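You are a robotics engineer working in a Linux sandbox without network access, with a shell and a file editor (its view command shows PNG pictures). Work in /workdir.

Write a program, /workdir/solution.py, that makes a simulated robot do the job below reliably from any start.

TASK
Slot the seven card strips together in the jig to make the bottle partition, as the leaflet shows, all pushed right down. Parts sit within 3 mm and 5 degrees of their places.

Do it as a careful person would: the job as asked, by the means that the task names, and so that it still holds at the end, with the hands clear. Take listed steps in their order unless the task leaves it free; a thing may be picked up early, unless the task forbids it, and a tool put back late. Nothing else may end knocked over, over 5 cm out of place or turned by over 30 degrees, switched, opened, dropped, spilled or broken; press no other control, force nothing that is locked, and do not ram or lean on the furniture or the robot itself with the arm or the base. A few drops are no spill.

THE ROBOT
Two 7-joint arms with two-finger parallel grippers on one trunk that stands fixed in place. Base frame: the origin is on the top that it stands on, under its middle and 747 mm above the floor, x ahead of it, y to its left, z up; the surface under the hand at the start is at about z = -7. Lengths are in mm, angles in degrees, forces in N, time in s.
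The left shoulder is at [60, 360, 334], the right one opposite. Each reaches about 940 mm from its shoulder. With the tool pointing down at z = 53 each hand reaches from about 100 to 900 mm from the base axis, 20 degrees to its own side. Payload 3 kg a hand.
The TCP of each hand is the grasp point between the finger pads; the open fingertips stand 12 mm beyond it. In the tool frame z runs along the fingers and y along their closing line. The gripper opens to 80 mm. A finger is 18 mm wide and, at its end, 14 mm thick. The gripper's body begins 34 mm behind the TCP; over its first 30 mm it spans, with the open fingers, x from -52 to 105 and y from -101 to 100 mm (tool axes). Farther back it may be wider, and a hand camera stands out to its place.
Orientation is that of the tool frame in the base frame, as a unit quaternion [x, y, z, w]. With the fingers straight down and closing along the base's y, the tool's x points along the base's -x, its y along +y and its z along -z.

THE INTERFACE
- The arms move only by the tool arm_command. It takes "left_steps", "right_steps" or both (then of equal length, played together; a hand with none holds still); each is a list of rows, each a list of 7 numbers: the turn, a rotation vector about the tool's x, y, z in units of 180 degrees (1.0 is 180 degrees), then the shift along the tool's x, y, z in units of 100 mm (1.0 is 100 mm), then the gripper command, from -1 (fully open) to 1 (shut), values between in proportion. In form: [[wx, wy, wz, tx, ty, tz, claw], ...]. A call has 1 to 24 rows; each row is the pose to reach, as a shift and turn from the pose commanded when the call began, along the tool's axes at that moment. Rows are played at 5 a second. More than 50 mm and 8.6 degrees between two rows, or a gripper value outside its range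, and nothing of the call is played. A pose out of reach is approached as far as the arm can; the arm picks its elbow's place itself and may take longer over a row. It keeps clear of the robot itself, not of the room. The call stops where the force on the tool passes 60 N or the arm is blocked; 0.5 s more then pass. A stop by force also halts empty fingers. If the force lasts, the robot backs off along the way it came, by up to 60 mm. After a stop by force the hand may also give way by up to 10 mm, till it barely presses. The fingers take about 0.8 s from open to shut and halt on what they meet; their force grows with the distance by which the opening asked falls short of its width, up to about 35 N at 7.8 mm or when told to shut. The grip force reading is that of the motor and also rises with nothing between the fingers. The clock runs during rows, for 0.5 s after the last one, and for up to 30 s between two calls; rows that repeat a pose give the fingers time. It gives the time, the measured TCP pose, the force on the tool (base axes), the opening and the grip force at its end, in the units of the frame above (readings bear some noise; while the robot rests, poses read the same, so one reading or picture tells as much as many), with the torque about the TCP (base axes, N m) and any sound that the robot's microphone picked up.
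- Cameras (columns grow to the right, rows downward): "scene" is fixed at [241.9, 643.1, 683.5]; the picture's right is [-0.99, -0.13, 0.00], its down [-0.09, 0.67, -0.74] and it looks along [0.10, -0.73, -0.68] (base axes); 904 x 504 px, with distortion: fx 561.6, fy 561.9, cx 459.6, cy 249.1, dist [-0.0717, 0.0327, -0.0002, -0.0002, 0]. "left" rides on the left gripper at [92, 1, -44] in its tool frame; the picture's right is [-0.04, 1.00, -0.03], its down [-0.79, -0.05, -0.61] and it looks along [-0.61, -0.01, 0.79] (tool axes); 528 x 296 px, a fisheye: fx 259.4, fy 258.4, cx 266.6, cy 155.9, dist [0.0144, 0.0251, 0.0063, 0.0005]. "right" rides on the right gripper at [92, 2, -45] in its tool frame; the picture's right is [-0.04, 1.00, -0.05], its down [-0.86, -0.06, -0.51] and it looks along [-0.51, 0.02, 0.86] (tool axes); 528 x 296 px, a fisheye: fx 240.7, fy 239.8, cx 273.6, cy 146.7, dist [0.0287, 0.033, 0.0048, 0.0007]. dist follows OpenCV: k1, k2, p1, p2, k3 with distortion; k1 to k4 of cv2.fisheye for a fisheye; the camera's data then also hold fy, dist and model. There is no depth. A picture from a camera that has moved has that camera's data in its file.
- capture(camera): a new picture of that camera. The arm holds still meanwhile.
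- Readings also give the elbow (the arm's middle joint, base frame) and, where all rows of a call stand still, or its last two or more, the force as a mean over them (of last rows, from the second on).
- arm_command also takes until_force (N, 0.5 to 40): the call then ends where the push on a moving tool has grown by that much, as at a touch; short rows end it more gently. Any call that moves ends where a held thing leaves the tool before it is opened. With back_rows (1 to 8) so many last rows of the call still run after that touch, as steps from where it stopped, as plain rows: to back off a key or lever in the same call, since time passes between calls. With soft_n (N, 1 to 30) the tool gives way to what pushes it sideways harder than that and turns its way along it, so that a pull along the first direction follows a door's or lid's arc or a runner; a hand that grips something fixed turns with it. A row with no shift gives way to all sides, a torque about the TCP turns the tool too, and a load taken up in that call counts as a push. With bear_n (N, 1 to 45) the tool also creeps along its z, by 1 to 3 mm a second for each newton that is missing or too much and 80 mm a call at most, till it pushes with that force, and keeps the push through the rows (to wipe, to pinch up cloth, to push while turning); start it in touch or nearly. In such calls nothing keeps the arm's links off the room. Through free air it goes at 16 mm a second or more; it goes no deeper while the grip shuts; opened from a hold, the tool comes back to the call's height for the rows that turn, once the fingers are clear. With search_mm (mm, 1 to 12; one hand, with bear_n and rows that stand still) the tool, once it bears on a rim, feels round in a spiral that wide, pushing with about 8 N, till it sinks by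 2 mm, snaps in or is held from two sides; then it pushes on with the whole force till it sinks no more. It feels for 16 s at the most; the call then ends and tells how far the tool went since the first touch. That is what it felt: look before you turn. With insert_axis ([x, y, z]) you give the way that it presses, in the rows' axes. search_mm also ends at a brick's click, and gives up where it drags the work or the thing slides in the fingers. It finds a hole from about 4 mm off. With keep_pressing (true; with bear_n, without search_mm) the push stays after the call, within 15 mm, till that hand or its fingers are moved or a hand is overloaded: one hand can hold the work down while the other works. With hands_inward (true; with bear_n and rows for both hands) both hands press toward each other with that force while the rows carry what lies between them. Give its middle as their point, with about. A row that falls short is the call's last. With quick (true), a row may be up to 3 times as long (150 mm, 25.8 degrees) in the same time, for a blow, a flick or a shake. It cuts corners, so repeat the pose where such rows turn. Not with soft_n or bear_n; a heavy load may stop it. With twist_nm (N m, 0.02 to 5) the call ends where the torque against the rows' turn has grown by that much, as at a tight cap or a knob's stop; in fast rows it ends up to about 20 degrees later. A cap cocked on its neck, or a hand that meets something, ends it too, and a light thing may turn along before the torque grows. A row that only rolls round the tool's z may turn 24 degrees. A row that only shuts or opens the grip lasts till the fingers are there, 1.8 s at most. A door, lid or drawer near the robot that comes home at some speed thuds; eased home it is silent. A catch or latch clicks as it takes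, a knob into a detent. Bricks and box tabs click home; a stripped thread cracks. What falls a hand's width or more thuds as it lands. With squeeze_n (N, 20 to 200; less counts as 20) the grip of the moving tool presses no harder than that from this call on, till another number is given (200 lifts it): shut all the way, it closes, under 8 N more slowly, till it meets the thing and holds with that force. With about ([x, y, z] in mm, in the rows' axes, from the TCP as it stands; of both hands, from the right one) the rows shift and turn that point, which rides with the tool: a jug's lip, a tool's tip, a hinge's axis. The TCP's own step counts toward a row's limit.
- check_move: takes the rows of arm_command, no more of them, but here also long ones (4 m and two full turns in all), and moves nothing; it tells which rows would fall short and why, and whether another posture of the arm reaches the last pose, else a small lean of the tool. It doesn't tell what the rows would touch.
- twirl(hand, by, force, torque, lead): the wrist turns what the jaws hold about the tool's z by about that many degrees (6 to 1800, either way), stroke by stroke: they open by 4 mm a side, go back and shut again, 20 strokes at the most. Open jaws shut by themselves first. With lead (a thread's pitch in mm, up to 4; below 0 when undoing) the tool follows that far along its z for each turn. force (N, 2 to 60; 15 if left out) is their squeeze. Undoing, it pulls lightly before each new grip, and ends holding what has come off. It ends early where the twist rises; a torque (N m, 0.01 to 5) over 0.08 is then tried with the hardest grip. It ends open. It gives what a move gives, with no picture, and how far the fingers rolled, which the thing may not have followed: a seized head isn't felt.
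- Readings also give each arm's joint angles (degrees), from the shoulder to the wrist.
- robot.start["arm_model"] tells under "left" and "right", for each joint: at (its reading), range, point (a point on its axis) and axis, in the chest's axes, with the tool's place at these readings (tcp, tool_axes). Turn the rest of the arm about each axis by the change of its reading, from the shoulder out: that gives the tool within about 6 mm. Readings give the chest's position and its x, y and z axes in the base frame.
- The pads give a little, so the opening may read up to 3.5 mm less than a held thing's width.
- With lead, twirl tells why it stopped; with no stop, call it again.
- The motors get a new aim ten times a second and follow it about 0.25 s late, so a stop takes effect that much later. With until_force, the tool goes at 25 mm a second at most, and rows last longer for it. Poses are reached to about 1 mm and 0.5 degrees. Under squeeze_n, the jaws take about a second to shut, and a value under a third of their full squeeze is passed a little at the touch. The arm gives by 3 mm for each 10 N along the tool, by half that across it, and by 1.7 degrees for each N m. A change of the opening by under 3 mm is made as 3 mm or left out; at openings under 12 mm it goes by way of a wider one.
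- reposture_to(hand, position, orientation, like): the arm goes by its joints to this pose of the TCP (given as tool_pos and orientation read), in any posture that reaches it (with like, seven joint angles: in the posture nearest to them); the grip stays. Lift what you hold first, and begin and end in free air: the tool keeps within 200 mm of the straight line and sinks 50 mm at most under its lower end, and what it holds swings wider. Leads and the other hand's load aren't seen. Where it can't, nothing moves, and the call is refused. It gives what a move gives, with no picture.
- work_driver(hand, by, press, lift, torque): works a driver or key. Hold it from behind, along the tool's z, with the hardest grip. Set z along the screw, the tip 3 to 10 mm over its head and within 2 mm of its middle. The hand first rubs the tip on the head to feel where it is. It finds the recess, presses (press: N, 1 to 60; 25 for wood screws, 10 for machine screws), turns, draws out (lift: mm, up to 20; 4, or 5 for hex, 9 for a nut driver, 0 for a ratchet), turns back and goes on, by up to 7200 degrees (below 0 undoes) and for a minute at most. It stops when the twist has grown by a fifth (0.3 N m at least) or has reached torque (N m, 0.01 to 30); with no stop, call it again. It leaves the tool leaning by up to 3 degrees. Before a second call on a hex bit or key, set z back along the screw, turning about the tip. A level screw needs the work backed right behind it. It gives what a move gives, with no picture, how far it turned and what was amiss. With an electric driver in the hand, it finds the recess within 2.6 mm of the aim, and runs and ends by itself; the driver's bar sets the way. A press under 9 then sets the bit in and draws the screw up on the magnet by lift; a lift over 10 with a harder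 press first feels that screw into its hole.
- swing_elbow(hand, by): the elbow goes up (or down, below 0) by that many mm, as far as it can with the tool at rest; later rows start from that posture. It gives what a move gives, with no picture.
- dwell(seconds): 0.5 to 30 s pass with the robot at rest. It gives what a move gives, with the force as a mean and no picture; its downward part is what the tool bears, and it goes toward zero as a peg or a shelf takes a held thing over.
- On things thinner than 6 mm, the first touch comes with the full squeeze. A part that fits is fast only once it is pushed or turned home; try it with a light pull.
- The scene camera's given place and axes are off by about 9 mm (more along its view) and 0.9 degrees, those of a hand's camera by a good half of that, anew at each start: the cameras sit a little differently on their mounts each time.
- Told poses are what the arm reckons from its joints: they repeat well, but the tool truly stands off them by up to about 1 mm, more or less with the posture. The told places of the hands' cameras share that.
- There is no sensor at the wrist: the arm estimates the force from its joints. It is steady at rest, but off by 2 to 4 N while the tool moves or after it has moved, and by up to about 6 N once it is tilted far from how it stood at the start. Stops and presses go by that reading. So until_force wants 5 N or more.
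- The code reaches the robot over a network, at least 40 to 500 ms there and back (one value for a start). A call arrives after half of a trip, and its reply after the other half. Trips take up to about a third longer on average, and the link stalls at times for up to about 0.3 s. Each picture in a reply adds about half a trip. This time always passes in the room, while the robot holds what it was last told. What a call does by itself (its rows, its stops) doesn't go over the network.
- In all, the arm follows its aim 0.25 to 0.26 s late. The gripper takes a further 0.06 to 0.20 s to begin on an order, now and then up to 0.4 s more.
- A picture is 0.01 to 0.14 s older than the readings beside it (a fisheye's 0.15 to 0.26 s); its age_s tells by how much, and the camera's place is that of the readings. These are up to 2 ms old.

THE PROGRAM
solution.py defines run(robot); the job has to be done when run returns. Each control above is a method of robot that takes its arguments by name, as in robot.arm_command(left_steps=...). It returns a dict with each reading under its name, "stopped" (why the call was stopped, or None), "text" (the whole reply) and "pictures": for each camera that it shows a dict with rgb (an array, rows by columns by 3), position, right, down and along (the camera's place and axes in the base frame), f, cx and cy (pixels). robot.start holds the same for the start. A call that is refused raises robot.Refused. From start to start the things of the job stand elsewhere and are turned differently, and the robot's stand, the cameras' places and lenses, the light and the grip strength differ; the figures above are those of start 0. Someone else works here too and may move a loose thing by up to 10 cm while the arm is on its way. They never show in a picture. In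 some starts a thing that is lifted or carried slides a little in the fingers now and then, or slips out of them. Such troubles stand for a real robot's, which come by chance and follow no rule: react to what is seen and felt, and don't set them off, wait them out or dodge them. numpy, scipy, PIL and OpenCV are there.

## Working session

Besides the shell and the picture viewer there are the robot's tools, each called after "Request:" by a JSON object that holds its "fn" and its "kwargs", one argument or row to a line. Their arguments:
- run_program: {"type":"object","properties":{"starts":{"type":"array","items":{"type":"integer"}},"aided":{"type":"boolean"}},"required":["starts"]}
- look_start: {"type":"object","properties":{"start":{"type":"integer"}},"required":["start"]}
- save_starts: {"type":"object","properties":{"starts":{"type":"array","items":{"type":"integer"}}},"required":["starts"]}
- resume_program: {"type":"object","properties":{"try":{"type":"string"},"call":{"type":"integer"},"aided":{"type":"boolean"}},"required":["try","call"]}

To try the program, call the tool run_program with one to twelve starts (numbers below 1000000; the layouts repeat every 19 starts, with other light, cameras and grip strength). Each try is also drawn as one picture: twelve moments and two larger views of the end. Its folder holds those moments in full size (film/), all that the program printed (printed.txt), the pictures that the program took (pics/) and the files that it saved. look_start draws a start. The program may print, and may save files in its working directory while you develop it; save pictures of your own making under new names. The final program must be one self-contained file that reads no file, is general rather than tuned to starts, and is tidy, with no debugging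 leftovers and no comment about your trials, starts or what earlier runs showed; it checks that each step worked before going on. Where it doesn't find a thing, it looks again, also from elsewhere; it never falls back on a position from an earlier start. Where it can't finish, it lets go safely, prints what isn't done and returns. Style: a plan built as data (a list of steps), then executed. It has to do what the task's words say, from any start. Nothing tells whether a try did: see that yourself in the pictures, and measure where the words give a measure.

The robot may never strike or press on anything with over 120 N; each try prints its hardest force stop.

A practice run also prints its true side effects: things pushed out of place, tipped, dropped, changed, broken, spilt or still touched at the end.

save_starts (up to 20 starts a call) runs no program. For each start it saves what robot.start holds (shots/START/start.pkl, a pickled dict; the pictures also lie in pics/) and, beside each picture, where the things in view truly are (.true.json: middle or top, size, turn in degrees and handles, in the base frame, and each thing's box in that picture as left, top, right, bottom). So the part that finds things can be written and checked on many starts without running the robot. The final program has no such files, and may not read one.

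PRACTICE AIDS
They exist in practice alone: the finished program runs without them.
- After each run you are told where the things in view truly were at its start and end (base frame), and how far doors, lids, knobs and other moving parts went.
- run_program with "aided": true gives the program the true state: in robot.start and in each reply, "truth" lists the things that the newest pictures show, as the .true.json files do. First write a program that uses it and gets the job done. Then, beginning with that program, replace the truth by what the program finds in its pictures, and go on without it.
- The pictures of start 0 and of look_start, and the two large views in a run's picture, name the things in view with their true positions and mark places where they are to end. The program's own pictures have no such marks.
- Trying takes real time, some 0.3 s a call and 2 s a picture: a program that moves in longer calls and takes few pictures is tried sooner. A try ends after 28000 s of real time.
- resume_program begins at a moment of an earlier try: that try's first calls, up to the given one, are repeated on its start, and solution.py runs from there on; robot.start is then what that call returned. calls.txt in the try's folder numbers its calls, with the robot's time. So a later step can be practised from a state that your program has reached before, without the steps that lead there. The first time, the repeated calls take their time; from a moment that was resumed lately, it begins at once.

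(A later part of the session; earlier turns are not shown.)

```bash
cd /workdir && cat src/70_load.py src/75_rescue.py
```

```text
# ---------------------------------------------------------------- a strip in the hand

GRIP_DEPTH = 11.0       # of the TCP under the strip's top edge
LIFT = 90.0             # a carried strip clears all others
ALONG = {"long": (0.0, PITCH, -PITCH), "short": (PITCH / 2, -PITCH / 2)}      # grips that stay clear of the slots

# Heights over its place: where a strip first meets something, and from where on it stands by itself.
ENTRY = {"long": 25.0, "short": 57.0}
CAUGHT = {"long": 13.0, "short": 46.0}
# The way down, in stages: till what height, at how many mm a row, and with what sway across and along the jig.
WAY_DOWN = {"long": [(12.0, 0.4, (2.0, 2.0)), (0.0, 1.5, (0.0, 0.0))],
            "short": [(41.0, 0.75, (0.0, 1.8)), (29.0, 1.2, (0.0, 0.0)), (17.0, 0.4, (0.0, 2.0)),
                      (0.0, 0.75, (0.0, 1.0))]}
# What to try while a strip gets no further: by how much the aim may run ahead of it, and the sway.
COAXING = {"long": [(5.0, (0, 0)), (2.0, (3, 3)), (4.0, (3, 3)), (1.0, (4, 4)), (5.0, (3, 3))],
           "short": [(11.0, (0, 0)), (12.0, (0, 3)), (5.0, (0, 4)), (13.0, (2, 3)), (3.0, (3, 4)), (15.0, (0, 3.5))]}


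def half_turned(frame, turned):
    return frame.nudged([0, 0, 0, 0, 0, 180.0 * turned])


def is_caught(strip, place):
    """Whether the strip stands in the slots of the place, so that it only wants pushing down."""
    own = place.frame.inverse @ strip.frame
    along, aside, height = own.point(-UP * HEIGHT / 2) + UP * HEIGHT / 2
    return (strip.kind == place.kind and own.axes[2, 2] > 0.97 and abs(own.axes[0, 0]) > 0.995
            and abs(along) < 4.0 and abs(aside) < 5.0 and height < CAUGHT[place.kind])


@dataclass(frozen=True, eq=False)
class Grip:
    """A way to hold a strip: by which hand, where along it, and with what pitch of the tool."""
    hand: Hand
    kind: str
    along: float
    pitch: float

    @property
    def tool(self):
        """The tool in the strip's frame."""
        return Frame(np.array([self.along, 0.0, HEIGHT / 2 - GRIP_DEPTH]),
                     turn("y", self.pitch) @ FINGERS_DOWN, 1.0 / self.hand.jig.scale)

    def pose(self, frame):
        """The tool's pose that has the strip at this frame."""
        tool = self.hand.jig @ frame @ self.tool
        return Pose.of(tool.at, tool.axes)

    def cost(self, *frames):
        poses = [self.pose(frame) for frame in frames]
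        strain = max(self.hand.strain(pose.raised(by)) for pose in poses for by in (0.0, LIFT))
        return (10.0 * strain + 100.0 * (strain > 1.0) + abs(self.pitch) / 10.0 + abs(self.along - 5.0) / 10.0
                + sum(self.hand.overhang(pose) + abs(self.hand.span(pose) - 470.0) / 300.0 for pose in poses))


class Load:
    """A strip between the fingers, from the grasp to the release."""

    def __init__(self, grip, frame):
        self.hand = hand = grip.hand
        self.kind, self.source, self.way_up = grip.kind, grip.pose(frame), hand.jig.axes @ frame.axes[:, 2]
        hand.opening = JAWS
        hand.visit(self.drawn(65.0))
        hand.go(self.drawn(28.0))
        if hand.feel(self.source, 10.0) and norm(hand.pose.at - self.source.at) > 3.0:
            raise Trouble(f"the fingers met something on their way round a {self.kind} strip")
        hand.set_jaws(0.0)
        self.grip = replace(grip, along=frame.inverse.point(hand.tool.at)[0])
        self.first_gap = hand.gap
        if not 0.5 * CARD < hand.gap < 1.5 * CARD:
            hand.set_jaws(JAWS)
            raise Trouble(f"the fingers did not get hold of a {self.kind} strip")

    def drawn(self, by):
        """The tool's pose with the strip drawn so far out of its rack."""
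        return self.source.shifted(by * self.way_up)

    def check_hold(self):
        """The pads sink deeper into a strip that has slid partly out from between them."""
        if not self.hand.holds:
            raise Trouble(f"a {self.kind} strip slipped out of the fingers")
        if self.hand.gap < self.first_gap - 0.25:
            raise Trouble(f"a {self.kind} strip slid in the fingers")

    def carry_to(self, home):
        hand = self.hand
        hand.go(self.drawn(20.0), 5.0)
        self.check_hold()
        hand.go(self.drawn(20.0).raised(LIFT - 20.0), 15.0)
        self.check_hold()
        hand.visit(home.raised(LIFT))
        self.check_hold()
        met = hand.feel(home.raised(ENTRY[self.kind] + 4.0), 8.0)
        self.check_hold()
        if met:
            raise Trouble(f"a {self.kind} strip met something over the jig")

    def work_down(self, home):
        """Ease the strip down to its place, swaying it past the slots' mouths, and let go of it."""
        hand, coaxing, stalls = self.hand, COAXING[self.kind], 0
        height = hand.pose.at[2] - home.at[2]
        while hand.holds and stalls < len(coaxing) and height > (3.0 if stalls else 0.0):
            pace, sway = next(how for till, *how in WAY_DOWN[self.kind] if height >= till * hand.jig.scale)
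            lead, more_sway = coaxing[stalls]
            level = max(hand.aim.at[2] - home.at[2] - len(SWAY) * pace, height - lead)
            hand.sway(home.raised(level), np.maximum(sway, more_sway))
            before, height = height, min(height, hand.pose.at[2] - home.at[2])
            stalls = stalls + 1 if before - height < 1.0 else 0
            note('down %.1f' % height, stalls)  #dev
        say(f'{self.kind[0]}{hand.side[0].upper()}{height:.1f}')  #dev
        if height > CAUGHT[self.kind] * hand.jig.scale:
            self.check_hold()
            raise Trouble(f"a {self.kind} strip did not go into its slots")
        hand.play([home.raised(height + 0.5)] * 2)
        hand.set_jaws(JAWS)
        hand.go(home.raised(max(height, 0.0) + 60.0), 15.0)


# ---------------------------------------------------------------- picking up a strip that has fallen

# The trunk's foot and bracket and the arms' base plates, in the base frame; the rest of the bench, in the jig's.
ROBOT_FEET = (box((-52, 52), (-52, 52), (-30, 75)) + box((0, 78), (-30, 30), (-30, 115))
              + box((-90, 152), (255, 465), (-30, 10)) + box((-90, 152), (-465, -255), (-30, 10)))
OTHERS_ROOM = sum((box(xs, ys, (-30, 15)) for xs, ys in (
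    ((-500, 500), (300, 900)), ((-500, 500), (-900, -310)), ((105, 500), (-900, 900)))), NOTHING)
TEETH = {"long": (0.0, 38.0, -38.0, 73.0, -73.0), "short": (19.0, -19.0, 54.0, -54.0)}
BESIDE_JIG = -PLATE[0] - HEIGHT / 2 - 3.0      # the middle of a strip that lies along the jig's near side

# Tipping a flat strip up about its foot at the jig's side. One finger lifts the free edge, the other takes over with
# its tip well under it, and the first swings across, so that the strip rises between the two.
# A stage is a push (N) with keys: the rows that lead there, the strip's angle, the slack to its edge, the tool's
# pitch, yaw and bank, and the point of the fingers that bears: how far aside, and how far up from their tips.
TIPPING_GAP = 30.0
TIPPING_START = (0.5, 14.0, 16, 0, 0, -28.5, 0.0)
TIPPING = [(0, [(6, 0.5, 1.0, 16, 0, 0, -28.5, 0.0), (1, 0.5, 2.0, 16, 4, 0, -28.5, 0.0),
                (1, -1, 1.5, 16, 4, 0, -28.5, 0.0)]),
           (7, [(1, -1, 0.0, 16, 4, 0, -28.5, 0.0), (4, -1, 0.0, 16, 4, 0, -28.5, 0.0)]),
           (7, [(9, 16, 0.0, 16, 4, -13.5, -28.5, 0.0)]),
           (7, [(3, 16, 0.0, 16, 0, -13.5, -28.5, 0.0), (1, 16, 0.0, 16, 0, -13.5, 28.5, 13.6),
                (3, 16, 0.0, 15, -4, -13.5, 28.5, 13.6)]),
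           (7, [(7, 23, 0.0, 10, -4, -24, 28.5, 13.6)]),
           (7, [(3, 23, 0.0, 10, 0, -24, 28.5, 13.6), (1, 23, 0.0, 10, 0, -24, 15.0, 7.6),
                (3, 23, 0.0, 10, 6, -24, 15.0, 7.6)]),
           (6, [(16, 34, 0.0, 16, 55, -24, 15.0, 7.6)]),
           (0, [(1, 34, 0.5, 16, 55, -24, 15.0, 7.6), (18, 55, 0.5, -10, 90, 0, 15.0, 7.6)]),
           (0, [(10, 72, 0.0, 0, 90, 0, 15.0, 20.0)])]


@dataclass(frozen=True, eq=False)
class Tipping:
    """A way to tip a strip up: by which hand, where along the jig's side, and which way round the hand swings."""
    hand: Hand
    y: float
    sense: float

    def inward(self, angle):
        return self.hand.jig.axes @ turn("y", angle)[:, 0]

    def pose(self, angle, slack, pitch, yaw, bank, aside, up):
        jig, aside = self.hand.jig, self.sense * aside
        axes = jig.axes @ turn("YZX", [pitch, self.sense * yaw, self.sense * bank]) @ FINGERS_DOWN
        foot = jig.point([-PLATE[0], self.y, TABLE_Z]) + 1.04 * aside * jig.axes[:, 1]
        edge = foot - (HEIGHT * jig.scale + slack) * self.inward(angle)
        return Pose.of(edge - axes @ [-9.0, aside, FINGERTIP - up], axes)

    @cached_property
    def keys(self):
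        return [self.pose(*TIPPING_START)] + [self.pose(*keys[-1][1:]) for _, keys in TIPPING]

    def fits(self, obstacles):
        return all(self.hand.fits(pose, TIPPING_GAP, obstacles) for pose in self.keys[::-1])

    def cost(self):
        return sum(self.hand.strain(pose) + abs(self.hand.span(pose) - 470.0) / 300.0 for pose in self.keys)

    def perform(self):
        hand, last = self.hand, TIPPING_START
        hand.opening = TIPPING_GAP
        rise = hand.touch(self.keys[0], 5.0).at[2] - self.pose(0.0, *last[1:]).at[2]
        hand.play([self.keys[0].raised(rise)] * 2)
        for push, keys in TIPPING:
            inward = hand.aim.axes.T @ self.inward((last[0] + keys[-1][1]) / 2)
            poses = []
            for rows, *key in keys:
                poses += [self.pose(*values).raised(rise) for values in np.linspace(last, key, rows + 1)[1:]]
                last = key
            if hand.play(poses, **(dict(bear_n=push, insert_axis=inward.tolist()) if push else {})):
                raise Trouble("the hand was stopped while tipping a strip up")
            if norm(hand.pose.at - poses[-1].at) > 6.0:
                raise Trouble("the fingers lost the edge of the strip that they were tipping up")
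        hand.set_jaws(0.0)


def lying_frame(frame):
    """The level frame of a lying strip, with x from its bottom edge to its top edge."""
    return Frame.level(frame.at, np.degrees(np.arctan2(frame.axes[1, 2], frame.axes[0, 2])))


def sliding_route(kind, start, goal_ys, obstacles, cell=8.0, step=10.0):
    """Level frames that lead a flat strip round the obstacles, till its bottom edge lies along the jig's side."""
    ranges = np.arange(0.0, 360.0, step), BESIDE_JIG + around(200.0, cell), around(320.0, cell)
    gaps = np.min([obstacles.distance(grid(*ranges[1:], TABLE_Z + height)) for height in (4.0, 50.0)], axis=0)
    nearness = np.exp(-np.maximum(gaps, -15.0) / 7.0).reshape(len(ranges[1]), -1)
    window = around(96.0, cell)
    covered = ((np.abs(grid(window, window) @ turn("z", yaw)[:2, :2]) < [HEIGHT / 2 + 2, LENGTH[kind] / 2 + 8]).all(1)
               for yaw in ranges[0])
    toll = np.array([30.0 * cv2.dilate(nearness, np.uint8(area).reshape(len(window), -1)) for area in covered])
    toll[:, 0], toll[:, :, 0] = np.inf, np.inf

    def node(*values):
        return tuple(np.abs(marks - value).argmin() for marks, value in zip(ranges, values))
    goals = {node(180.0, BESIDE_JIG, y): y for y in goal_ys}
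    moves, to_go = grid(*[(-1, 0, 1)] * 3).astype(int), np.full(toll.shape, np.inf)
    to_go[tuple(zip(*goals))] = 0.0
    for _ in range(90):
        to_go = np.minimum(to_go, toll + grey_erosion(to_go, structure=-norm(moves).reshape(3, 3, 3), mode="wrap"))
    here, route = node(start.yaw % 360.0, *start.at[:2]), [np.array([start.yaw, *start.at[:2]])]
    while here not in goals and len(route) < 90:
        nodes = (here + moves) % toll.shape
        best = np.argmin(to_go[tuple(nodes.T)] + 0.99 * norm(moves))
        here = tuple(nodes[best])
        route.append(route[-1] + moves[best] * [step, cell, cell])
    rest = np.array([wrap(180.0 - route[-1][0]), BESIDE_JIG - route[-1][1], goals.get(here, 0.0) - route[-1][2]])
    route = np.repeat([route[0], *route, route[-1] + rest, route[-1] + rest], 2, axis=0)
    return [Frame.level([x, y, start.at[2]], yaw) for yaw, x, y in gaussian_filter1d(route, 1.2, 0, mode="nearest")]


class Rescue:
    """One step toward getting a fallen strip back into a rack."""

    def __init__(self, job, strip):
        self.job, self.hands, self.kind, self.frame = job, job.hands, strip.kind, strip.frame
        self.obstacles = job.obstacles

    def act(self):
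        """Returns the frame that the strip should have now, or None if it stands in a rack."""
        if self.frame.point(STRIPS[self.kind].edges)[..., 2].max() > TABLE_Z + 7.0:
            grasp = next(self.grasps(), None)
            return self.lift(*grasp) if grasp else self.drag()
        lying = lying_frame(self.frame)
        if abs(lying.at[0] - BESIDE_JIG) < 4.0 and abs(wrap(lying.yaw - 180.0)) < 4.0:
            for tipping in self.tippings(lying.at[1]):
                return self.tip_up(tipping)
        return self.slide(lying)

    def grasps(self):
        """Ways to take the strip by its upper edge from above: the grip, the tool's pose and the jaws' opening."""
        options = []
        for hand, along, pitch, turned, depth in itertools.product(
                self.hands, TEETH[self.kind], (0.0, 15.0), (False, True), (22.0, 12.0)):
            frame = half_turned(self.frame.nudged([0, 0, 0, 180.0 * (self.frame.axes[2, 2] < 0.0), 0, 0]), turned)
            lean = Rotation.from_matrix(frame.axes).as_euler("ZYX", degrees=True)[2]
            upright = frame.nudged([0, 0, 0, -lean, 0, 0], (0.0, 0.0, (HEIGHT - depth) / 2))
            tips = depth * (1.0 + np.cos(np.radians(lean))) / 2
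            grip = Grip(hand, self.kind, along, pitch)
            held = upright.nudged([0, 0, GRIP_DEPTH + FINGERTIP - tips, 0, 0, 0])
            if abs(lean) < 58.0 and abs(frame.axes[2, 0]) < 0.5:
                opening = JAWS + depth * abs(np.sin(np.radians(lean)))
                options.append((grip.cost(held) - depth / 2 + self.job.whim(), grip, grip.pose(held), opening))
        for _, grip, pose, opening in sorted(options, key=lambda option: option[0]):
            if all(grip.hand.fits(pose, gap, self.obstacles) for gap in (opening, 0.0)):
                yield grip, pose, opening

    def lift(self, grip, pose, opening):
        say('lift')  #dev
        hand = grip.hand
        hand.opening = opening
        hand.visit(pose.raised(40.0))
        if hand.feel(pose, 8.0) and hand.pose.at[2] > pose.at[2] + 4.0:
            raise Trouble(f"the fingers did not get round the fallen {self.kind} strip")
        hand.set_jaws(0.0)
        hand.play(hand.path(hand.aim.raised(25.0), 2.5))
        if self.frame.axes[2, 2] > 0.0:
            return self.job.shelve(grip)
        return self.lay_flat(grip)

    def lay_flat(self, grip):
        """Stand a strip that hangs upside down before the jig, and ease it over with its bottom edge toward it."""
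        say('lay')  #dev
        hand = grip.hand
        stand = self.job.set_down(grip, [Frame.level([BESIDE_JIG - 40.0, y, TABLE_Z + HEIGHT / 2], 90.0)
                                         for y in around(120.0, 20.0)])
        hand.set_jaws(24.0)
        hand.go(hand.aim.shifted(32.0 * hand.jig.axes[:, 0]).raised(-6.0), 2.0)
        return stand.nudged([0, 0, 0, 90, 0, 0], -UP * HEIGHT / 2)

    def tippings(self, y):
        """Ways to tip up the strip if it lies there along the jig's side, the easiest first."""
        options = [Tipping(hand, y + slot, sense) for hand, slot, sense in itertools.product(
            self.hands, {"long": (-19.0, 19.0), "short": around(24.0, 8.0)}[self.kind], (1.0, -1.0))]
        options.sort(key=lambda tipping: tipping.cost() + self.job.whim())
        return (tipping for tipping in options if abs(tipping.y) < 80.0 and tipping.fits(self.obstacles))

    def tip_up(self, tipping):
        say('tip')  #dev
        tipping.perform()
        along = (tipping.y - self.frame.at[1]) * tipping.sense
        return self.job.shelve(Grip(tipping.hand, self.kind, along, 0.0))

    def slide(self, lying):
        """Slide the flat strip over the table toward a place where it can be tipped up."""
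        say('slide')  #dev
        goal_ys = [y for y in around(76.0, 19.0) if next(self.tippings(y), None)]
        if not goal_ys:
            raise Trouble(f"there is no room to tip up the fallen {self.kind} strip")
        route = sliding_route(self.kind, lying, goal_ys, self.obstacles)
        return self.draw([frame @ lying.inverse for frame in route], bear_n=9.0)

    def drag(self):
        """Draw the strip off what it lies on, toward the free table."""
        say('drag')  #dev
        corners = self.frame.point(STRIPS[self.kind].edges[:, 0])
        shifts = [Frame.level([-by, 0.0, 0.0]) for by in np.arange(0.0, max(corners[:, 0].max() + 95.0, 30.0), 5.0)]
        feet = ROBOT_FEET.placed(self.hands[0].jig.inverse)
        return self.draw(list(itertools.takewhile(lambda shift: feet.distance(shift.point(corners)).min() > 0.0, shifts)))

    def draw(self, moves, **options):
        """Bear on the strip with the fingertips and take it through as many of the moves as the hand can follow."""
        options = []
        for hand, gap, pose, penalty in self.presses():
            tool, poses = hand.jig.inverse @ pose.frame, []
            for number, move in enumerate(moves):
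                there = hand.jig @ move @ tool
                pose = Pose.of(there.at, there.axes)
                if gap == 0.0 and abs(move.yaw) > 20.0:
                    break
                if number % 3 == 0 and not hand.fits(pose.raised(3.0), gap, self.obstacles):
                    poses = poses[:-2]
                    break
                poses.append(pose)
            options.append((penalty + self.job.whim() - len(poses), hand, gap, poses))
        _, hand, hand.opening, poses = min(options, key=lambda option: option[0] + 1000.0 * (len(option[3]) < 4))
        if len(poses) < 4:
            raise Trouble(f"the fingers cannot get at the fallen {self.kind} strip")
        say(f'{len(poses)}/{len(moves)}')  #dev
        hand.touch(poses[0], 6.0)
        sink = hand.aim.at[2] - poses[0].at[2]
        hand.play([pose.raised(sink) for pose in poses], **(options or dict(until_force=15.0)))
        hand.go(hand.aim.raised(20.0), 10.0)
        return moves[len(poses) - 1] @ self.frame

    def presses(self):
        """Ways to set the fingertips on the strip: the hand, the jaws' opening, the tool's pose and a penalty."""
        face = self.frame.point(grid(around(LENGTH[self.kind] / 2, 2.0), (-CARD / 2, CARD / 2), around(HEIGHT / 2, 2.0)))
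        holds = [(80.0, side + skew, abs(skew) / 10.0) for side in (90.0, -90.0) for skew in (0.0, 20.0, -20.0)]
        holds += [(0.0, heading, 5.0) for heading in (0.0, 90.0, 180.0, -90.0)]
        for hand, along, (gap, heading, penalty) in itertools.product(self.hands, (0.0, -19.0, 19.0), holds):
            over = Frame.level(self.frame.point([along, 0.0, 0.0]), self.frame.yaw + heading)
            x, y, z = over.inverse.point(face).T
            under = (np.abs(x) < 10.0) & (np.abs(np.abs(y) - gap / 2 - 7.0) < 8.0)
            if under.any():
                at = hand.jig.point(over.at + z[under].max() * UP) + FINGERTIP * UP
                pose = Pose(at, hand.jig.yaw + over.yaw)
                yield hand, gap, pose, penalty + abs(along) / 10.0 + hand.strain(pose)
```

```bash
cd /workdir && cat src/80_job.py dev/x9.py dev/build.py; cat dev/hook.py 2>/dev/null; ls dev
```

```text
# ---------------------------------------------------------------- the job

RACK_Y = 207.0          # a rack stands about here, beyond each end of the jig
COUNT = {"long": 3, "short": 4}
PRESS_N = 38.0
SEARCH_SPOTS = np.vstack([grid(-20, around(220, 110), 15), grid(-150, around(160, 160), 0)])


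class Job:
    """The two hands, the strips that still stand in the racks, and those that are in the jig."""

    def __init__(self, robot):
        self.robot = robot
        self.hands = left, right = Hand(robot, "left"), Hand(robot, "right")
        left.partner, right.partner = right, left
        self.racks, self.loose, self.seated = {}, [], []
        self.setbacks, self.dice = 0, np.random.default_rng(0)

    @property
    def busy_hand(self):
        return min(self.hands, key=lambda hand: hand.aim.at[2])

    @property
    def known(self):
        racks = (RACKS[side].placed(frame) for side, frame in self.racks.items())
        return sum(racks, JIG + shapes_of(self.loose + self.seated))

    @property
    def obstacles(self):
        return self.known + OTHERS_ROOM + ROBOT_FEET.placed(self.busy_hand.jig.inverse)

    def whim(self):
        """A made-up cost that grows with each setback, so that what has failed is not just done again."""
        return 2.0 * self.setbacks * self.dice.random()

    def overviews(self):
        """Pictures of the whole bench, from one place after another."""
        yield self.robot.start["pictures"]["scene"]
        for hand, bearing in itertools.product(self.hands, (-45.0, -10.0, 25.0)):
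            hand.partner.park()
            hand.park(bearing)
            yield self.robot.capture(camera="scene")["pictures"]["scene"]
            yield hand.picture()

    def find_jig(self):
        self.robot.tag = 'jig'  #dev
        for picture in self.overviews():
            rough = spot_jig(picture, np.array([350.0, 0.0, 5.0]), 700.0, 6.0)
            if rough:
                self.clear_hands()
                if all(hand.study_jig(rough) for hand in self.hands):
                    return
        raise Trouble("the jig is not to be found")

    def find_strips(self):
        self.robot.tag = 'rack'  #dev
        self.loose = []
        for hand in (self.busy_hand, self.busy_hand.partner):
            middle = (0.0, RACK_Y * hand.sign)
            views = hand.looks([*middle, 50.0], [(0, 8, 190, -125), (0, 8, 190, 125)])
            self.loose += find_standing(views, middle, (100.0, 80.0), self.seated)
            if hand.side not in self.racks:
                self.racks[hand.side] = find_rack(views, RACKS[hand.side], middle, self.known)
        note('found', [(s.kind, s.frame.at) for s in self.loose])  #dev

    def choose(self, strips, place):
        """The easiest way to bring one of the strips to the place: the strip, the grip, and its frames at both ends."""
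        options = [(strip, Grip(hand, strip.kind, along, pitch),
                    half_turned(strip.frame, turned), half_turned(place.frame, laid_turned))
                   for strip in strips for hand, along, pitch, turned, laid_turned in itertools.product(
                       self.hands, ALONG[strip.kind], (0.0, 10.0, 20.0, -8.0), (False, True), (False, True))]
        return min(options, key=lambda option: option[1].cost(*option[2:]) + abs(option[2].yaw) / 180.0
                   + 0.5 * (option[1].hand is not self.busy_hand))

    def pick(self, place):
        """Take hold of a strip for the place, after a last look at it. Returns it with the tool's pose there."""
        strips = [strip for strip in self.loose if strip.kind == place.kind]
        if not strips:
            raise Trouble(f"no {place.kind} strip stands in a rack")
        strip, grip, *_ = self.choose(strips, place)
        self.loose.remove(strip)
        self.robot.tag = 'strip'  #dev
        views = grip.hand.looks(strip.frame.at + 25.0 * UP, [(0, 12, 165, -95), (0, 12, 165, 95)])
        seen = find_standing(views, strip.frame.at[:2], (45.0, 5.0), self.loose + self.seated)
        if not seen or seen[0].kind != place.kind:
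            raise Trouble(f"a {place.kind} strip no longer stands where it did")
        _, grip, source, target = self.choose(seen[:1], place)
        note('plan', strip.kind, source.at, grip.hand.side, grip.along, grip.pitch, round(source.yaw), round(target.yaw), strip.frame.change_to(seen[0].frame))  #dev
        self.robot.tag = f'held {grip.kind} {grip.along:.2f} {grip.pitch}'  #dev
        load = Load(grip, source)
        return load, load.grip.pose(target)

    def slot_in(self, place):
        for _ in range(8):
            try:
                self.bring(*self.pick(place))
                self.seated.append(place)
            except Trouble as trouble:
                print(f"Setback: {trouble}.")
                checkpoint((self, place), 'trouble')  #dev
                self.tidy_up(place)
            if place in self.seated:
                return
        raise Trouble(f"no {place.kind} strip would go in")

    def bring(self, load, home):
        try:
            load.carry_to(home)
            load.work_down(home)
        except Trouble:
            if load.hand.holds:
                self.shelve(load.grip)
            raise

    def set_down(self, grip, frames):
        """Stand the held strip at the handiest of the frames, and return that one."""
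        hand, obstacles = grip.hand, self.obstacles
        if not hand.holds:
            raise Trouble(f"the fingers do not hold the {grip.kind} strip")

        def cost(option):
            pose = grip.pose(half_turned(*option))
            return hand.effort(pose) + 10.0 * hand.strain(pose.raised(LIFT)) + 20.0 * (not hand.fits(pose, 0.0, obstacles))
        frame, turned = min(itertools.product(frames, (False, True)), key=cost)
        hand.set_down(grip.pose(half_turned(frame, turned)))
        return frame

    def shelve(self, grip):
        """Stand the held strip in a free slot of a rack."""
        slots = [rack @ Frame.level([0.0, y, RACK_Z + HEIGHT / 2])
                 for side, rack in self.racks.items() for y in RACK_SLOTS[side]]
        self.set_down(grip, [slot for slot in slots
                             if all(abs(strip.frame.at[1] - slot.at[1]) > 17.0 for strip in self.loose)])

    def missing_kinds(self):
        there = [strip.kind for strip in self.loose + self.seated]
        return [kind for kind in COUNT if there.count(kind) < COUNT[kind]]

    def search(self, near, expected):
        """Look for a missing strip, first about the given point and then all over the work place."""
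        near = np.clip(near, [-200.0, -240.0, 0.0], [0.0, 240.0, 15.0])
        for spot in [near, *sorted(SEARCH_SPOTS, key=lambda spot: norm(spot - near))]:
            strip = self.look_for_strip(spot, expected)
            if strip and norm((strip.frame.at - spot)[:2]) > 60.0:
                strip = self.look_for_strip(strip.frame.at, [strip])
            if strip:
                return strip
        return None

    def look_for_strip(self, spot, expected):
        hand = min(self.hands, key=lambda hand: abs(hand.span(Pose(hand.jig.point(spot + 120.0 * UP), 0.0)) - 450.0))
        hand.opening = 80.0
        self.robot.tag = f'fallen {self.robot.n}'  #dev
        views = hand.looks(spot, [(0, 8, 215, -115), (0, 35, 230, 0), (0, 8, 215, 115), (-70, 0, 210, 40)])
        strip = find_fallen(views, self.missing_kinds(), spot, self.known, expected) if len(views) > 1 else None
        report(self, hand, spot, expected, strip)  #dev
        return strip

    def tidy_up(self, place):
        """Take stock after a setback, and stand what has fallen in a rack again, unless it fell into its place."""
        near, expected, self.setbacks = self.busy_hand.tool.at, [place], 0
        self.find_strips()
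        for _ in range(24):
            strip = self.missing_kinds() and self.search(near, expected)
            if not strip:
                break
            if place not in self.seated and is_caught(strip, place):
                self.seated.append(place)
                self.push_down(place)
                continue
            checkpoint((self, place, strip), 'rescue')  #dev
            try:
                frame = Rescue(self, strip).act()
            except Trouble as trouble:
                print(f"Setback: {trouble}.")
                self.setbacks += 1
                self.busy_hand.let_go()
                frame = replace(strip.frame, at=self.busy_hand.tool.at)
            if frame:
                near, expected = frame.at, [strip, Strip(strip.kind, frame)]
            else:
                near, expected = self.busy_hand.tool.at, []
                self.find_strips()

    def push_down(self, place):
        """Press on the strip's top edge with shut fingers, till it is felt to be right down all along."""
        for _ in range(3):
            heights = [self.press(place.frame.point([along, 0.0, HEIGHT / 2])) for along in (0.0, -PITCH, PITCH)]
            say('p' + ','.join('%.1f' % h for h in heights))  #dev
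            if max(heights[1:]) < 1.5:
                return
        raise Trouble(f"a {place.kind} strip stays {max(heights):.0f} mm high")

    def press(self, point):
        """Press on a point of the jig's frame. Returns how far over it the fingertips stay."""
        options = [(hand, Pose(hand.jig.point(point) + FINGERTIP * UP, hand.jig.yaw + heading))
                   for hand in self.hands for heading in range(-180, 180, 45)]
        hand, flush = min(options, key=lambda option: option[0].effort(option[1]))
        return hand.press(flush, PRESS_N)

    def inspect(self):
        """Look the partition over, and press again what has come up meanwhile."""
        self.robot.tag = 'inspect'  #dev
        for _ in range(4):
            high = [place for place, rise in self.rises(self.seated) if rise > 1.8]
            if not high:
                return
            for place in high:
                self.push_down(place)
        if any(rise > 3.0 for _, rise in self.rises(self.seated)):
            raise Trouble("a strip does not stay down")

    def rises(self, places):
        """For each place, how far the higher end of its strip stands above it."""
        views = self.busy_hand.looks(30.0 * UP, [(0, 30, 175, -70), (0, 0, 175, 70), (-90, 10, 185, 0)])
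        for place in places:
            fit = fit_seated(views, place, [other for other in self.seated if other is not place])
            ends = [[end * LENGTH[place.kind] / 2, 0.0, 0.0] for end in (1, -1)]
            note('seated', place.kind, place.frame.change_to(fit.frame), round(fit.support, 2))  #dev
            yield place, np.max((fit.frame.point(ends) - place.frame.point(ends))[:, 2]) * (place.kind == "short")

    def clear_hands(self):
        for hand in (self.busy_hand, self.busy_hand.partner):
            hand.park()

    def let_go(self):
        for hand in self.hands:
            hand.let_go()
        self.clear_hands()


# ---------------------------------------------------------------- the plan

@dataclass(frozen=True)
class Step:
    words: str
    action: Callable
    arguments: tuple = ()


# The leaflet's steps: the long strips with their slots up, then the inner and the outer short ones with theirs down.
LEAFLET = [("long", [("far", PITCH, 0.0), ("middle", 0.0, 0.0), ("near", -PITCH, 0.0)]),
           ("short", [("inner left", 0.0, 0.5 * PITCH), ("inner right", 0.0, -0.5 * PITCH)]),
           ("short", [("outer left", 0.0, 1.5 * PITCH), ("outer right", 0.0, -1.5 * PITCH)])]


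def make_plan():
    plan = [Step("find the jig", Job.find_jig), Step("find the strips", Job.find_strips)]
    for kind, places in LEAFLET:
        for name, x, y in places:
            place = Strip(kind, Frame.level([x, y, HEIGHT / 2], 90.0 if kind == "long" else 0.0))
            plan.append(Step(f"slot in the {name} {kind} strip", Job.slot_in, (place,)))
            if kind == "short":
                plan.append(Step(f"push the {name} {kind} strip right down", Job.push_down, (place,)))
        plan.append(Step("check that all strips so far are right down", Job.inspect))
    return plan + [Step("take the hands clear", Job.clear_hands)]


def run(robot):
    job, plan = restore() or Job(robot), make_plan()  #dev
#final    job, plan = Job(robot), make_plan()
    for number, step in enumerate(plan):
        if number < getattr(job, 'number', 0): continue  #dev
        job.number = number; checkpoint(job, step.words)  #dev
        try:
            step.action(job, *step.arguments)
        except (Trouble, robot.Refused) as trouble:
            print(f"Stopped: {trouble}.")
#final            print("Not done: " + "; ".join(rest.words for rest in plan[number:]) + ".")
            with suppress(Trouble, robot.Refused):
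                job.let_go()
            return
    print("The partition is made, with all seven strips right down.")
PLACES = [s.arguments[0] for s in make_plan() if s.action is Job.slot_in]
def run(robot):
    rng = np.random.default_rng(int(abs(robot.start['pictures']['scene']['position'][0])*1000))
    job = Job(robot); job.find_jig(); job.find_strips()
    n = rng.integers(0, 7); drops = {n: 0, min(n+1, 6): 0, max(n-1, 0): 0}
    bring = job.bring
    for i, place in enumerate(PLACES[:max(drops)+1]):
        if i in drops: robot.drop_in = int(rng.integers(13, 32)); print(f'\nDROP{i}', end=' ')
        try:
            job.slot_in(place)
            if place.kind == 'short': job.push_down(place)
        except Trouble as t: return print('FAILED', t)
        robot.drop_in = None
    job.inspect()
import sys,glob,pickle,base64
# usage: build.py dev1.py [dev2.py ...] [RUN:CALL]
src=''.join(open(f).read() for f in sorted(glob.glob('src/*.py')))
res=''
if sys.argv[1:]==['final']:
    src=''.join(l[6:] if l.startswith('#final') else l for l in src.splitlines(True) if not l.rstrip().endswith('#dev'))
    open('solution.py','w').write(src); compile(src,'solution.py','exec'); sys.exit()
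for a in sys.argv[1:]:
    if ':' in a:
        run,n=a.split(':'); res="\nRESUME = %r\n"%base64.b64encode(pickle.load(open(f'runs/{run}/states.pkl','rb'))[int(n)])+f'RESUME_AT = {n}\n'
    else: src+='\n'+open(a).read()
open('solution.py','w').write(src+open('dev/hook.py').read()+res)
compile(open('solution.py').read(),'solution.py','exec')

DBG = {}; SHOWQ = False; SHOWT = False
np.set_printoptions(suppress=True, precision=2, linewidth=200)
import pickle as _pickle, time as _time, traceback as _tb
class _Spy:
    def __init__(s, robot):
        s._r = robot; s.start = robot.start; s.Refused = robot.Refused; s.log = []; s.lines = []; s.last = robot.start; s.tag = ''; s.n = 0; s.seen = []; s.drop_in = None; s.said = set()
        s.n = globals().get('RESUME_AT', 0)
        if not s.n and ('left' not in s.start.get('pictures', {}) or 'right' not in s.start['pictures']):
            s.start = dict(s.start); s.start['pictures'] = {c: robot.capture(camera=c)['pictures'][c] for c in ('left', 'right', 'scene')}
    def __getattr__(s, name):
        f = getattr(s._r, name)
        def call(**kw):
            fake = False
            if name == 'arm_command' and s.drop_in is not None:
                key = [k for k in kw if k.endswith('_steps')][0]; rows = kw[key]
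                if s.last[key[:-5]+'finger_gap'] < 4 and rows[0][6] == 1.0:
                    if s.drop_in < len(rows):
                        kw[key] = rows[:s.drop_in]+[row[:6]+[0.8] for row in (rows+rows[-1:]*2)[s.drop_in:s.drop_in+4]]; fake = True; s.drop_in = None
                    else: s.drop_in -= len(rows)
            r = f(**kw); s.n += 1
            if fake:
                r = dict(f(**{key: [[0, 0, 0, 0, 0, 0, 1.0]]*3})); s.n += 1; r['stopped'] = '): test drop, held thing left'
            if name == 'capture':
                c = kw['camera']; p = dict(r['pictures'][c]); p['side'] = c; p['tag'] = s.tag; p['n'] = s.n
                p['truth'] = r.get('truth'); p['read'] = {k: v for k, v in s.last.items() if k.startswith(('left_', 'right_'))}
                p['eye'] = {h.side: (h.eye.first_guess.at, h.eye.first_guess.yaw, h.eye.first_guess.scale, h.eye.values.copy()) for h in _hands if h.eye}.get(c)
                p['png'] = cv2.imencode('.png', p.pop('rgb'))[1]
                s.log.append(p); s.lines.append(f'{s.n} capture {c} #{len(s.log)-1} {s.tag}')
            elif name == 'check_move':
                s.lines.append(f"{s.n} check {r['text'][:300]}")
            else:
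                s.last = r
                for side in ('left', 'right'):
                    if side+'_steps' in kw or kw.get('hand') == side:
                        o = {k: v for k, v in kw.items() if not k.endswith('_steps')}
                        extra = [l for l in r['text'].split('\n') if not l.startswith(('left', 'right', 'time', 'chest', 'stopped', 'truth')) and l not in s.said]; s.said.update(extra)
                        P = Pose.of(r[side+'_tool_pos'], Rotation.from_quat(r[side+'_orientation']).as_matrix())
                        h = [h for h in _hands if h.side == side and h.eye]
                        J = Frame.level(h[0].jig.at, h[0].jig.yaw) if h else ORIGIN
                        f1 = lambda v: '['+' '.join('%.1f' % x for x in v)+']'
                        tr = ''
                        T = [t for t in r.get('truth') or [] if 'strip' in t['name']]
                        if T:
                            t = min(T, key=lambda t: norm(t['centre']-P.at+15*UP))
                            if norm(t['centre']-P.at) < 70 and r[side+'_finger_gap'] < 4:
                                tr = ' in%s t%d' % (f1(turn('z', P.heading).T @ (t['centre']-P.at)), t['tilt']); T.remove(t)
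                            for t in T:
                                key = (*t['centre'], t['tilt'])
                                if not any(np.abs(np.subtract(key, k)).max() < 1.5 for k in s.seen):
                                    s.seen.append(key); tr += ' NEW%s%s y%d t%d' % (t['name'][0], f1(J.inverse.point(t['centre'])), (t['yaw']-J.yaw+45) % 180-45, t['tilt'])
                        s.lines.append(f"{s.n} t{r['time']:.0f} {name[:3]} {side[0]} {f1(J.inverse.point(P.at))} h{wrap(P.heading-J.yaw):.1f} p{P.pitch:.1f} b{P.bank:.1f} F{f1(r[side+'_wrist_force'] @ J.axes)}{' T'+f1(10*np.array(r[side+'_torque']) @ J.axes) if SHOWT else ''} g{r[side+'_finger_gap']}{tr} {' '.join(f'{k[:5]}={v}' for k, v in o.items())} {('STOP '+r['stopped'].split('):')[-1][:40]) if r['stopped'] else ''} {extra or ''}" + (f" q{[round(x) for x in r[side+'_joint angles']]}" if SHOWQ else ''))
            return r
        return call
_run = run
def run(robot):
    spy = _Spy(robot); t0 = _time.time(); c0 = _time.process_time()
    globals()['_spy'] = spy
    try:
        _run(spy)
    except Exception:
        print(_tb.format_exc()[-900:])
    finally:
        _pickle.dump({'log': spy.log, 'truth': robot.start.get('truth')}, open('log.pkl', 'wb'))
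        open('trace.txt', 'w').write('\n'.join(spy.lines)+'\n')
        _score(); print('real %.0f cpu %.0f' % (_time.time()-t0, _time.process_time()-c0))
def say(t): print(t, end=' ')
def note(*a):
    _spy.lines.append('   # '+' '.join(str(x) for x in a))

_hands = []
_hi = Hand.__init__
def _hinit(self, *a):
    _hi(self, *a); _hands.append(self)
Hand.__init__ = _hinit

import io as _io, base64 as _b64
_states = {}
class _P(_pickle.Pickler):
    def persistent_id(self, o):
        if isinstance(o, type) and globals().get(o.__name__) is o and o is not Rotation: return o.__name__
        if o is _spy: return '_spy'
class _U(_pickle.Unpickler):
    def persistent_load(self, name): return globals()[name]
def checkpoint(what, label=''):
    f = _io.BytesIO(); _P(f).dump(what); _states[_spy.n] = f.getvalue(); note('CHECKPOINT', _spy.n, label)
    _pickle.dump(_states, open('states.pkl', 'wb'))
def restore():
    if 'RESUME' not in globals(): return None
    what = _U(_io.BytesIO(_b64.b64decode(RESUME))).load()
    _hands[:] = (what[0] if isinstance(what, tuple) else what).hands
    return what
def _score():
    h = [h for h in _hands if h.eye]
    if not h: return
    T = [t for t in _spy._r.capture(camera='scene').get('truth') or [] if 'strip' in t['name']]
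    J = Frame.level(h[0].jig.at, h[0].jig.yaw)
    if T: print('\nEND', ' '.join('%s%d,%d,%d/%d' % (t['name'][0], *J.inverse.point(t['centre']).round(), t['tilt']) for t in T))

_cases = []
def report(job, hand, spot, expected, strip):
    b = DBG.get('best'); T = {}
    for p in _spy.log[-4:]:
        for t in p['truth'] or []:
            if 'strip' in t['name']: T[tuple(t['centre'])] = t
    T = [dict(t, at=hand.jig.inverse.point(t['centre'])) for t in T.values()]
    T = [t for t in T if all(norm(t['at']-k.frame.at) > 7 for k in job.loose+job.seated)]
    _cases.append(dict(tag=_spy.tag, kinds=job.missing_kinds(), spot=spot, T=T, racks={k: (f.at, f.axes) for k, f in job.racks.items()}, **{n: [(q.kind, q.frame.at, q.frame.axes) for q in L] for n, L in dict(loose=job.loose, seated=job.seated, expected=expected).items()}))
    _pickle.dump(_cases, open('cases.pkl', 'wb'))
    if b:
        t = min(T, key=lambda t: norm(t['at']-b.frame.at), default=None); tilt = np.degrees(np.arccos(b.frame.axes[2, 2]))
        bad = t and (norm(t['at']-b.frame.at) > 3.5 or abs(t['tilt']-tilt) > 8)
        m = '<%s%d,%d,%d t%d y%d w%d%s>' % ('' if strip else 'NONE ', *b.frame.at, tilt, b.frame.yaw, DBG['worth'], ' TRUE %d,%d,%d t%d' % (*t['at'], t['tilt']) if bad else '' if t else '?')
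        say(m); note(m)
a1.py
a2.py
a3.py
a4.py
a5.py
a6.py
a7.py
a8.py
aided1.py
base.py
build.py
e1.py
e2.py
e3.py
e4.py
e5.py
e6.py
e7.py
e8.py
ed.py
f1.py
g1.py
g2.py
g3.py
g4.py
hook.py
job1.py
lib.py
mont.py
p.py
slips.py
t1.py
t2.py
tr.py
u.py
x1.py
x2.py
x3.py
x4.py
x5.py
x6.py
x7.py
x8.py
x8h.py
x9.py
```

```bash
cd /workdir && cat src/40_jig.py src/50_strips.py dev/ed.py dev/lib.py dev/p.py dev/f1.py
```

```text
# ---------------------------------------------------------------- finding the jig

def spot_jig(picture, middle, reach, cell, scales=(0.97,)):
    """The best wood-coloured rectangle of the jig's size on the table about a point, if there is one."""
    view, steps = View(picture, told_camera(picture)), around(reach, cell)
    ground = middle + grid(steps, steps, 0).reshape(len(steps), -1, 3)
    pixels = view.project(ground)
    shown = view.shows(pixels)
    if shown.mean() < 0.02:
        return None
    colours = look_up(picture["rgb"], pixels) + 4.0
    tints = colours / colours.sum(-1, keepdims=True)
    red, green, blue = np.moveaxis(tints / np.median(tints[shown], 0), -1, 0)
    hue = (green - blue) / np.maximum(red - blue, 1e-3)
    wood = np.clip((red - blue) / (red + blue) / 0.1 - 0.8, 0.0, 1.0) * (hue > 0.15) * (hue < 1.0) * shown
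    near = around(170.0, cell)
    window = grid(near, near).reshape(len(near), -1, 2)
    best, jig = 0.45, None
    for scale, yaw in itertools.product(scales, around(88.0, 2.0)):
        outside = (np.abs(window @ turn("z", yaw)[:2, :2]) - scale * PLATE).max(-1)
        plate, rim = outside < 0.0, (outside >= 0.0) & (outside < 25.0)
        worth = cv2.filter2D(wood, -1, plate / plate.sum() - rim / rim.sum(), borderType=cv2.BORDER_CONSTANT)
        if worth.max() > best:
            best, jig = worth.max(), Frame.level(ground[np.unravel_index(worth.argmax(), worth.shape)], yaw, scale)
    return jig


class Eye:
    """A hand's camera. From views of the jig it learns both its own mount and where the jig is for its arm."""
    SPREAD = np.array([15, 15, 15, 0.05, 0.05, 4, 5, 5, 5, 0.5, 0.5, 0.5, 0.06])      # jig, mount, size
    ARM_DOUBT = np.diag([0.35, 0.35, 0.35, 0.05, 0.05, 0.05]) ** 2

    def __init__(self, jig):
        self.first_guess = self.jig = jig
        self.values, self.covariance = np.zeros(len(self.SPREAD)), np.diag(self.SPREAD ** 2)
        self.sightings = []

    def frames(self, values, told):
        """The jig in the base frame, and the camera in the jig's frame."""
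        jig = self.first_guess.nudged(values[:6])
        jig = replace(jig, scale=jig.scale + values[12])
        return jig, jig.inverse @ told.nudged(values[6:12])

    def view(self, picture, tool, gap):
        camera = self.frames(self.values, told_camera(picture))[1]
        return View(picture, camera, finger_shape(gap).placed(self.jig.inverse @ tool))

    def learn(self, view, others=NOTHING):
        """Take in one more view of the jig. False if the view doesn't show it."""
        slack = np.clip(3.0 * self.doubt(view), 3.0, 18.0)
        changes = grid(around(slack, 1.5), around(slack, 1.5), around(slack, 3.0), 0, 0, around(slack / 9, 1.0))
        worth = rate(view, *view.sample(JIG, ORIGIN, others, 12.0), ORIGIN, changes)
        guess = ORIGIN.nudged(changes[worth.argmax()])
        fit = fit_shape([view], JIG, guess, (5, 5, 8, 1, 1, 1), (4, 3, 3, 2, 1.5), others)
        if fit.support < 0.55:
            return False
        sharpness = np.linalg.cholesky(np.linalg.inv(fit.doubt + self.ARM_DOUBT)).T
        self.sightings.append((told_camera(view.picture), fit.frame.inverse @ view.camera, sharpness))
        for tolerance in (100.0, 10.0, 4.0):
            self.values, self.covariance = settle(self.misses, 1.0, self.values, self.SPREAD, tolerance, 2)
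        self.jig = self.frames(self.values, view.camera)[0]
        return True

    def doubt(self, view):
        """How far the jig may lie from where the view is expected to show it."""
        cameras = (self.frames(self.values + step, told_camera(view.picture))[1]
                   for step in np.linalg.cholesky(self.covariance).T)
        return norm([norm(gap_between(view.camera, camera)[:3]) for camera in cameras])

    def misses(self, values):
        return np.concatenate([sharpness @ gap_between(seen, self.frames(values, told)[1])
                               for told, seen, sharpness in self.sightings])


def gap_between(camera, other):
    """How far the jig seems shifted and turned if the camera is taken for the other."""
    return ORIGIN.change_to(camera @ replace(other, scale=camera.scale).inverse)


def find_rack(views, shape, middle, others):
    """The frame of a rack that stands near a point of the jig's frame."""
    guess = Frame.level([*middle, 0.0])
    changes = grid(around(24.0, 1.5), around(24.0, 1.5), 0, 0, 0, 0)
    worth = sum(rate(view, *view.sample(shape, guess, others), guess, changes) for view in views)
    return fit_shape(views, shape, guess.nudged(changes[worth.argmax()]), (2, 2, 0.1, 0.05, 0.05, 0.5), (2, 1.5), others).frame


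# ---------------------------------------------------------------- finding the strips

@dataclass(frozen=True, eq=False)
class Strip:
    """A strip and where it is in the jig's frame."""
    kind: str
    frame: Frame


def shapes_of(strips):
    return sum((STRIPS[strip.kind].placed(strip.frame) for strip in strips), NOTHING)


def outline_dots(kind):
    """Points on a strip's outline: close together on the ends and slots, which tell most."""
    edges = strip_shape(kind, 0.0).edges
    edges = edges[:len(edges) // 3]
    along, _, up = np.abs(edges[:, 1] - edges[:, 0]).T
    return dots(edges, (along / 14.0 + up / np.where(up > 40.0, 4.0, 12.0) + 0.3).astype(int))


def fit_strip(views, strip, others, spread=(3, 2, 0.5, 4, 0.5, 1)):
    """Fit a strip to the views. It is tried to both sides too, as one face's edge may pass for the other's."""
    obstacles = JIG + shapes_of(others)
    fits = [fit_shape(views, STRIPS[strip.kind], strip.frame.nudged([0, aside, 0, 0, 0, 0]), spread,
                      (3, 2, 2, 1.5), obstacles) for aside in (0.0, -1.2, 1.2)]
    return max(fits, key=lambda fit: fit.support)


def find_standing(views, middle, reach, known):
    """The strips that stand on edge, crosswise to the jig, about a point of a rack."""
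    base = Frame.level([*middle, RACK_Z + HEIGHT / 2])
    changes = grid(around(reach[0], 1.0), around(reach[1], 1.0), 0, 0, 0, 0)
    worths = []
    for kind in LENGTH:
        points, ways = outline_dots(kind)
        upper = points[:, 2] > -12.0
        clearness = np.mean([rate(view, points[upper], ways[upper], base, changes) for view in views], 0)
        worths.append((clearness - 0.15) * upper.sum())
    worths, found = np.array(worths), []
    while worths.max() > 4.5:
        kind, best = np.unravel_index(worths.argmax(), worths.shape)
        found.append(Strip(list(LENGTH)[kind], base.nudged(changes[best])))
        worths[:, np.abs(changes[:, 1] - changes[best, 1]) < 20.0] = 0.0
    fits = [fit_strip(views, strip, [*known, *(other for other in found if other is not strip)]) for strip in found]
    return [Strip(strip.kind, fit.frame) for strip, fit in zip(found, fits) if fit.support > 0.45]


def fit_seated(views, place, others):
    """Fit a strip that stands at its place in the jig, or somewhat above it."""
    shape, obstacles = STRIPS[place.kind], JIG + shapes_of(others)
    changes = grid(0, around(1.0, 0.5), np.arange(-1.0, 30.0, 0.5), 0, around(8.0, 1.0), 0)
    worth = sum(rate(view, *view.sample(shape, place.frame, obstacles), place.frame, changes) for view in views)
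    guess = place.frame.nudged(changes[worth.argmax()])
    return fit_shape(views, shape, guess, (1, 1, 1, 1.5, 1, 0.5), (2, 2, 1.5), obstacles)
def sub(f,a,b):
    s=open(f).read(); assert s.count(a)==1,(f,a,s.count(a)); open(f,'w').write(s.replace(a,b))
import sys,glob,json,re,time; sys.path.insert(0,'dev')
for f in sorted(glob.glob('src/*.py')): exec(compile(open(f).read(),f,'exec'))
from u import *
np.set_printoptions(suppress=True,linewidth=200,precision=2)
def start(n): return pickle.load(open(f'shots/{n}/start.pkl','rb'))
def truth(n):
    o={}
    for f in glob.glob(f'shots/{n}/pics/*.true.json'):
        d=json.load(open(f)); d=d if isinstance(d,list) else d.get('things',d)
        for t in d: o[tuple(t['centre'])]=t
    return list(o.values())
def true_jig(T):
    T=[t for t in T if 'strip' in t['name']]
    if len(T)!=7: return None
    C=np.array([t['centre'] for t in T]); yaw=np.median([(t['yaw']+90)%180-90 for t in T]); M=turn('z',yaw)
    q=C@M; q=q[np.argsort(q[:,1])]
    s=np.mean([t['size'][0]/(174 if 'long' in t['name'] else 136) for t in T])
    return Frame.level(M@[(np.median(q[:4,0])+np.median(q[4:,0]))/2,(q[:4,1].sum()+205*4+q[4:,1].sum()-600)/7,q[:,2].mean()-24*s],yaw,s)
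def draw(view,shape,frame,others=NOTHING,sc=2,col=(0,255,0),im=None,spacing=3):
    if im is None: im=cv2.resize((255*(view.picture['rgb']/255)**.7).astype(np.uint8),None,fx=sc,fy=sc,interpolation=cv2.INTER_CUBIC)
    p,_=view.sample(shape,frame,others,spacing)
    for u,v in (view.project(frame.point(p))+.5)*sc-.5: im[int(round(v)),int(round(u))]=col
    return im
def tool(p):
    r=p['read']; s=p['side']; return Frame(np.array(r[s+'_tool_pos']),Rotation.from_quat(r[s+'_orientation']).as_matrix()), r[s+'_finger_gap']
HOME=Frame.level([0,0,0])
def rect(view,o,ex,ey,xr,yr,res=0.12,g=5):
    xs=np.arange(xr[0],xr[1],res); ys=np.arange(yr[1],yr[0],-res)
    P=o+xs[None,:,None]*np.array(ex,float)+ys[:,None,None]*np.array(ey,float)
    im=cv2.remap(view.picture['rgb'].astype(np.float32),view.project(P).astype(np.float32),None,cv2.INTER_CUBIC)
    im=np.clip(255*(np.maximum(im,0)/np.percentile(im,99))**.7,0,255).astype(np.uint8)
    for x in np.arange(np.ceil(xr[0]/g)*g,xr[1],g):
        for y in np.arange(np.ceil(yr[0]/g)*g,yr[1],g):
            cv2.circle(im,(int((x-xr[0])/res),int((yr[1]-y)/res)),2 if x%(2*g)==0 and y%(2*g)==0 else 1,(255,0,0) if x==0 or y==0 else (0,255,0),-1)
    return im
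DBG={}
def eye_of(p):
    at,yaw,s,v=p['eye']; e=Eye(Frame.level(at,yaw,s)); e.values=v; e.jig=e.frames(v,ORIGIN)[0]; return e
def view_of(p): return eye_of(p).view(p,*tool(p))
exec(open('dev/lib.py').read())
L=load(sys.argv[1]); a=[int(x) for x in sys.argv[2:4]]; cols=int(sys.argv[4]) if len(sys.argv)>4 else 3
mont([lab((255*(p['rgb']/255)**.7).astype(np.uint8),f"{p['n']} {p['tag']}") for p in L[a[0]:a[1] or None] if p['side']!='scene'],cols,'v/m1.png',float(sys.argv[5]) if len(sys.argv)>5 else 0.8)
exec(open('dev/lib.py').read())
def cases(run):
    L=load(run); G={}
    for p in L:
        if p['tag'].startswith('fallen'): G.setdefault(p['tag'],[]).append(p)
    for tag,P in G.items():
        _,kind,x,y=tag.split(); e=eye_of(P[0]); s=e.jig.scale; mid=np.array([min(float(x),0),float(y),15])
        T={}
        for p in P[::-1]:
            for t in p['truth']:
                if 'strip' in t['name'] and all(norm(np.subtract(t['centre'],k))>8 for k in T): T[tuple(t['centre'])]=t
        T=list(T.values())
        for t in T: t['at']=e.jig.inverse.point(t['centre'])
        if len(T)<3:
            mk=lambda k,at,yaw,tilt: dict(name=k+' strip',at=np.array(at,float),yaw=yaw+e.jig.yaw,tilt=tilt)
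            V=[view_of(p) for p in P]
            T=[mk(kind,mid,0,90)]+[mk(q.kind,q.frame.at,0,0) for y in (207,-207) for q in find_standing([V[0],V[2]],(0,y),(100,80),[])]
            T+=[mk('long',[x,0,28],90,0) for x in (38,0,-38)[:{'6':2,'4':0,'7':1}[run[-1]]]]
        me=min([t for t in T if kind in t['name']],key=lambda t:norm(t['at'][:2]-mid[:2])-t['tilt'])
        known=JIG+RACKS['left'].placed(Frame.level([0,200/s,0]))+RACKS['right'].placed(Frame.level([0,-205/s,0]))
        others=[Strip(t['name'].split()[0],Frame.level(t['at'],t['yaw']-e.jig.yaw)) for t in T if t is not me and t['tilt']<8]
        yield tag,[view_of(p) for p in P],kind,mid,known+shapes_of(others),me
if __name__=='__main__':
  ims=[]
  for r in sys.argv[1:]:
    for tag,V,kind,mid,known,me in cases(f'029_start{r}'):
        t=time.time(); f=find_fallen(V,[kind],mid,known); t=time.time()-t
        print(r,tag[7:],'true',me['at'].round(),me['tilt'],'err',f and (f.frame.at-me['at']).round(1),f and round(np.degrees(np.arccos(f.frame.axes[2,2]))),'w %.1f'%DBG['worth'],np.round(DBG['guesses']),'%.0fs'%t)
        if f: ims.append(lab(draw(V[1],STRIPS[kind],f.frame,known,1)[20:250,110:430],f'{r} {tag[7:]}'))
  mont(ims,5,'v/m1.png',1.2)
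```

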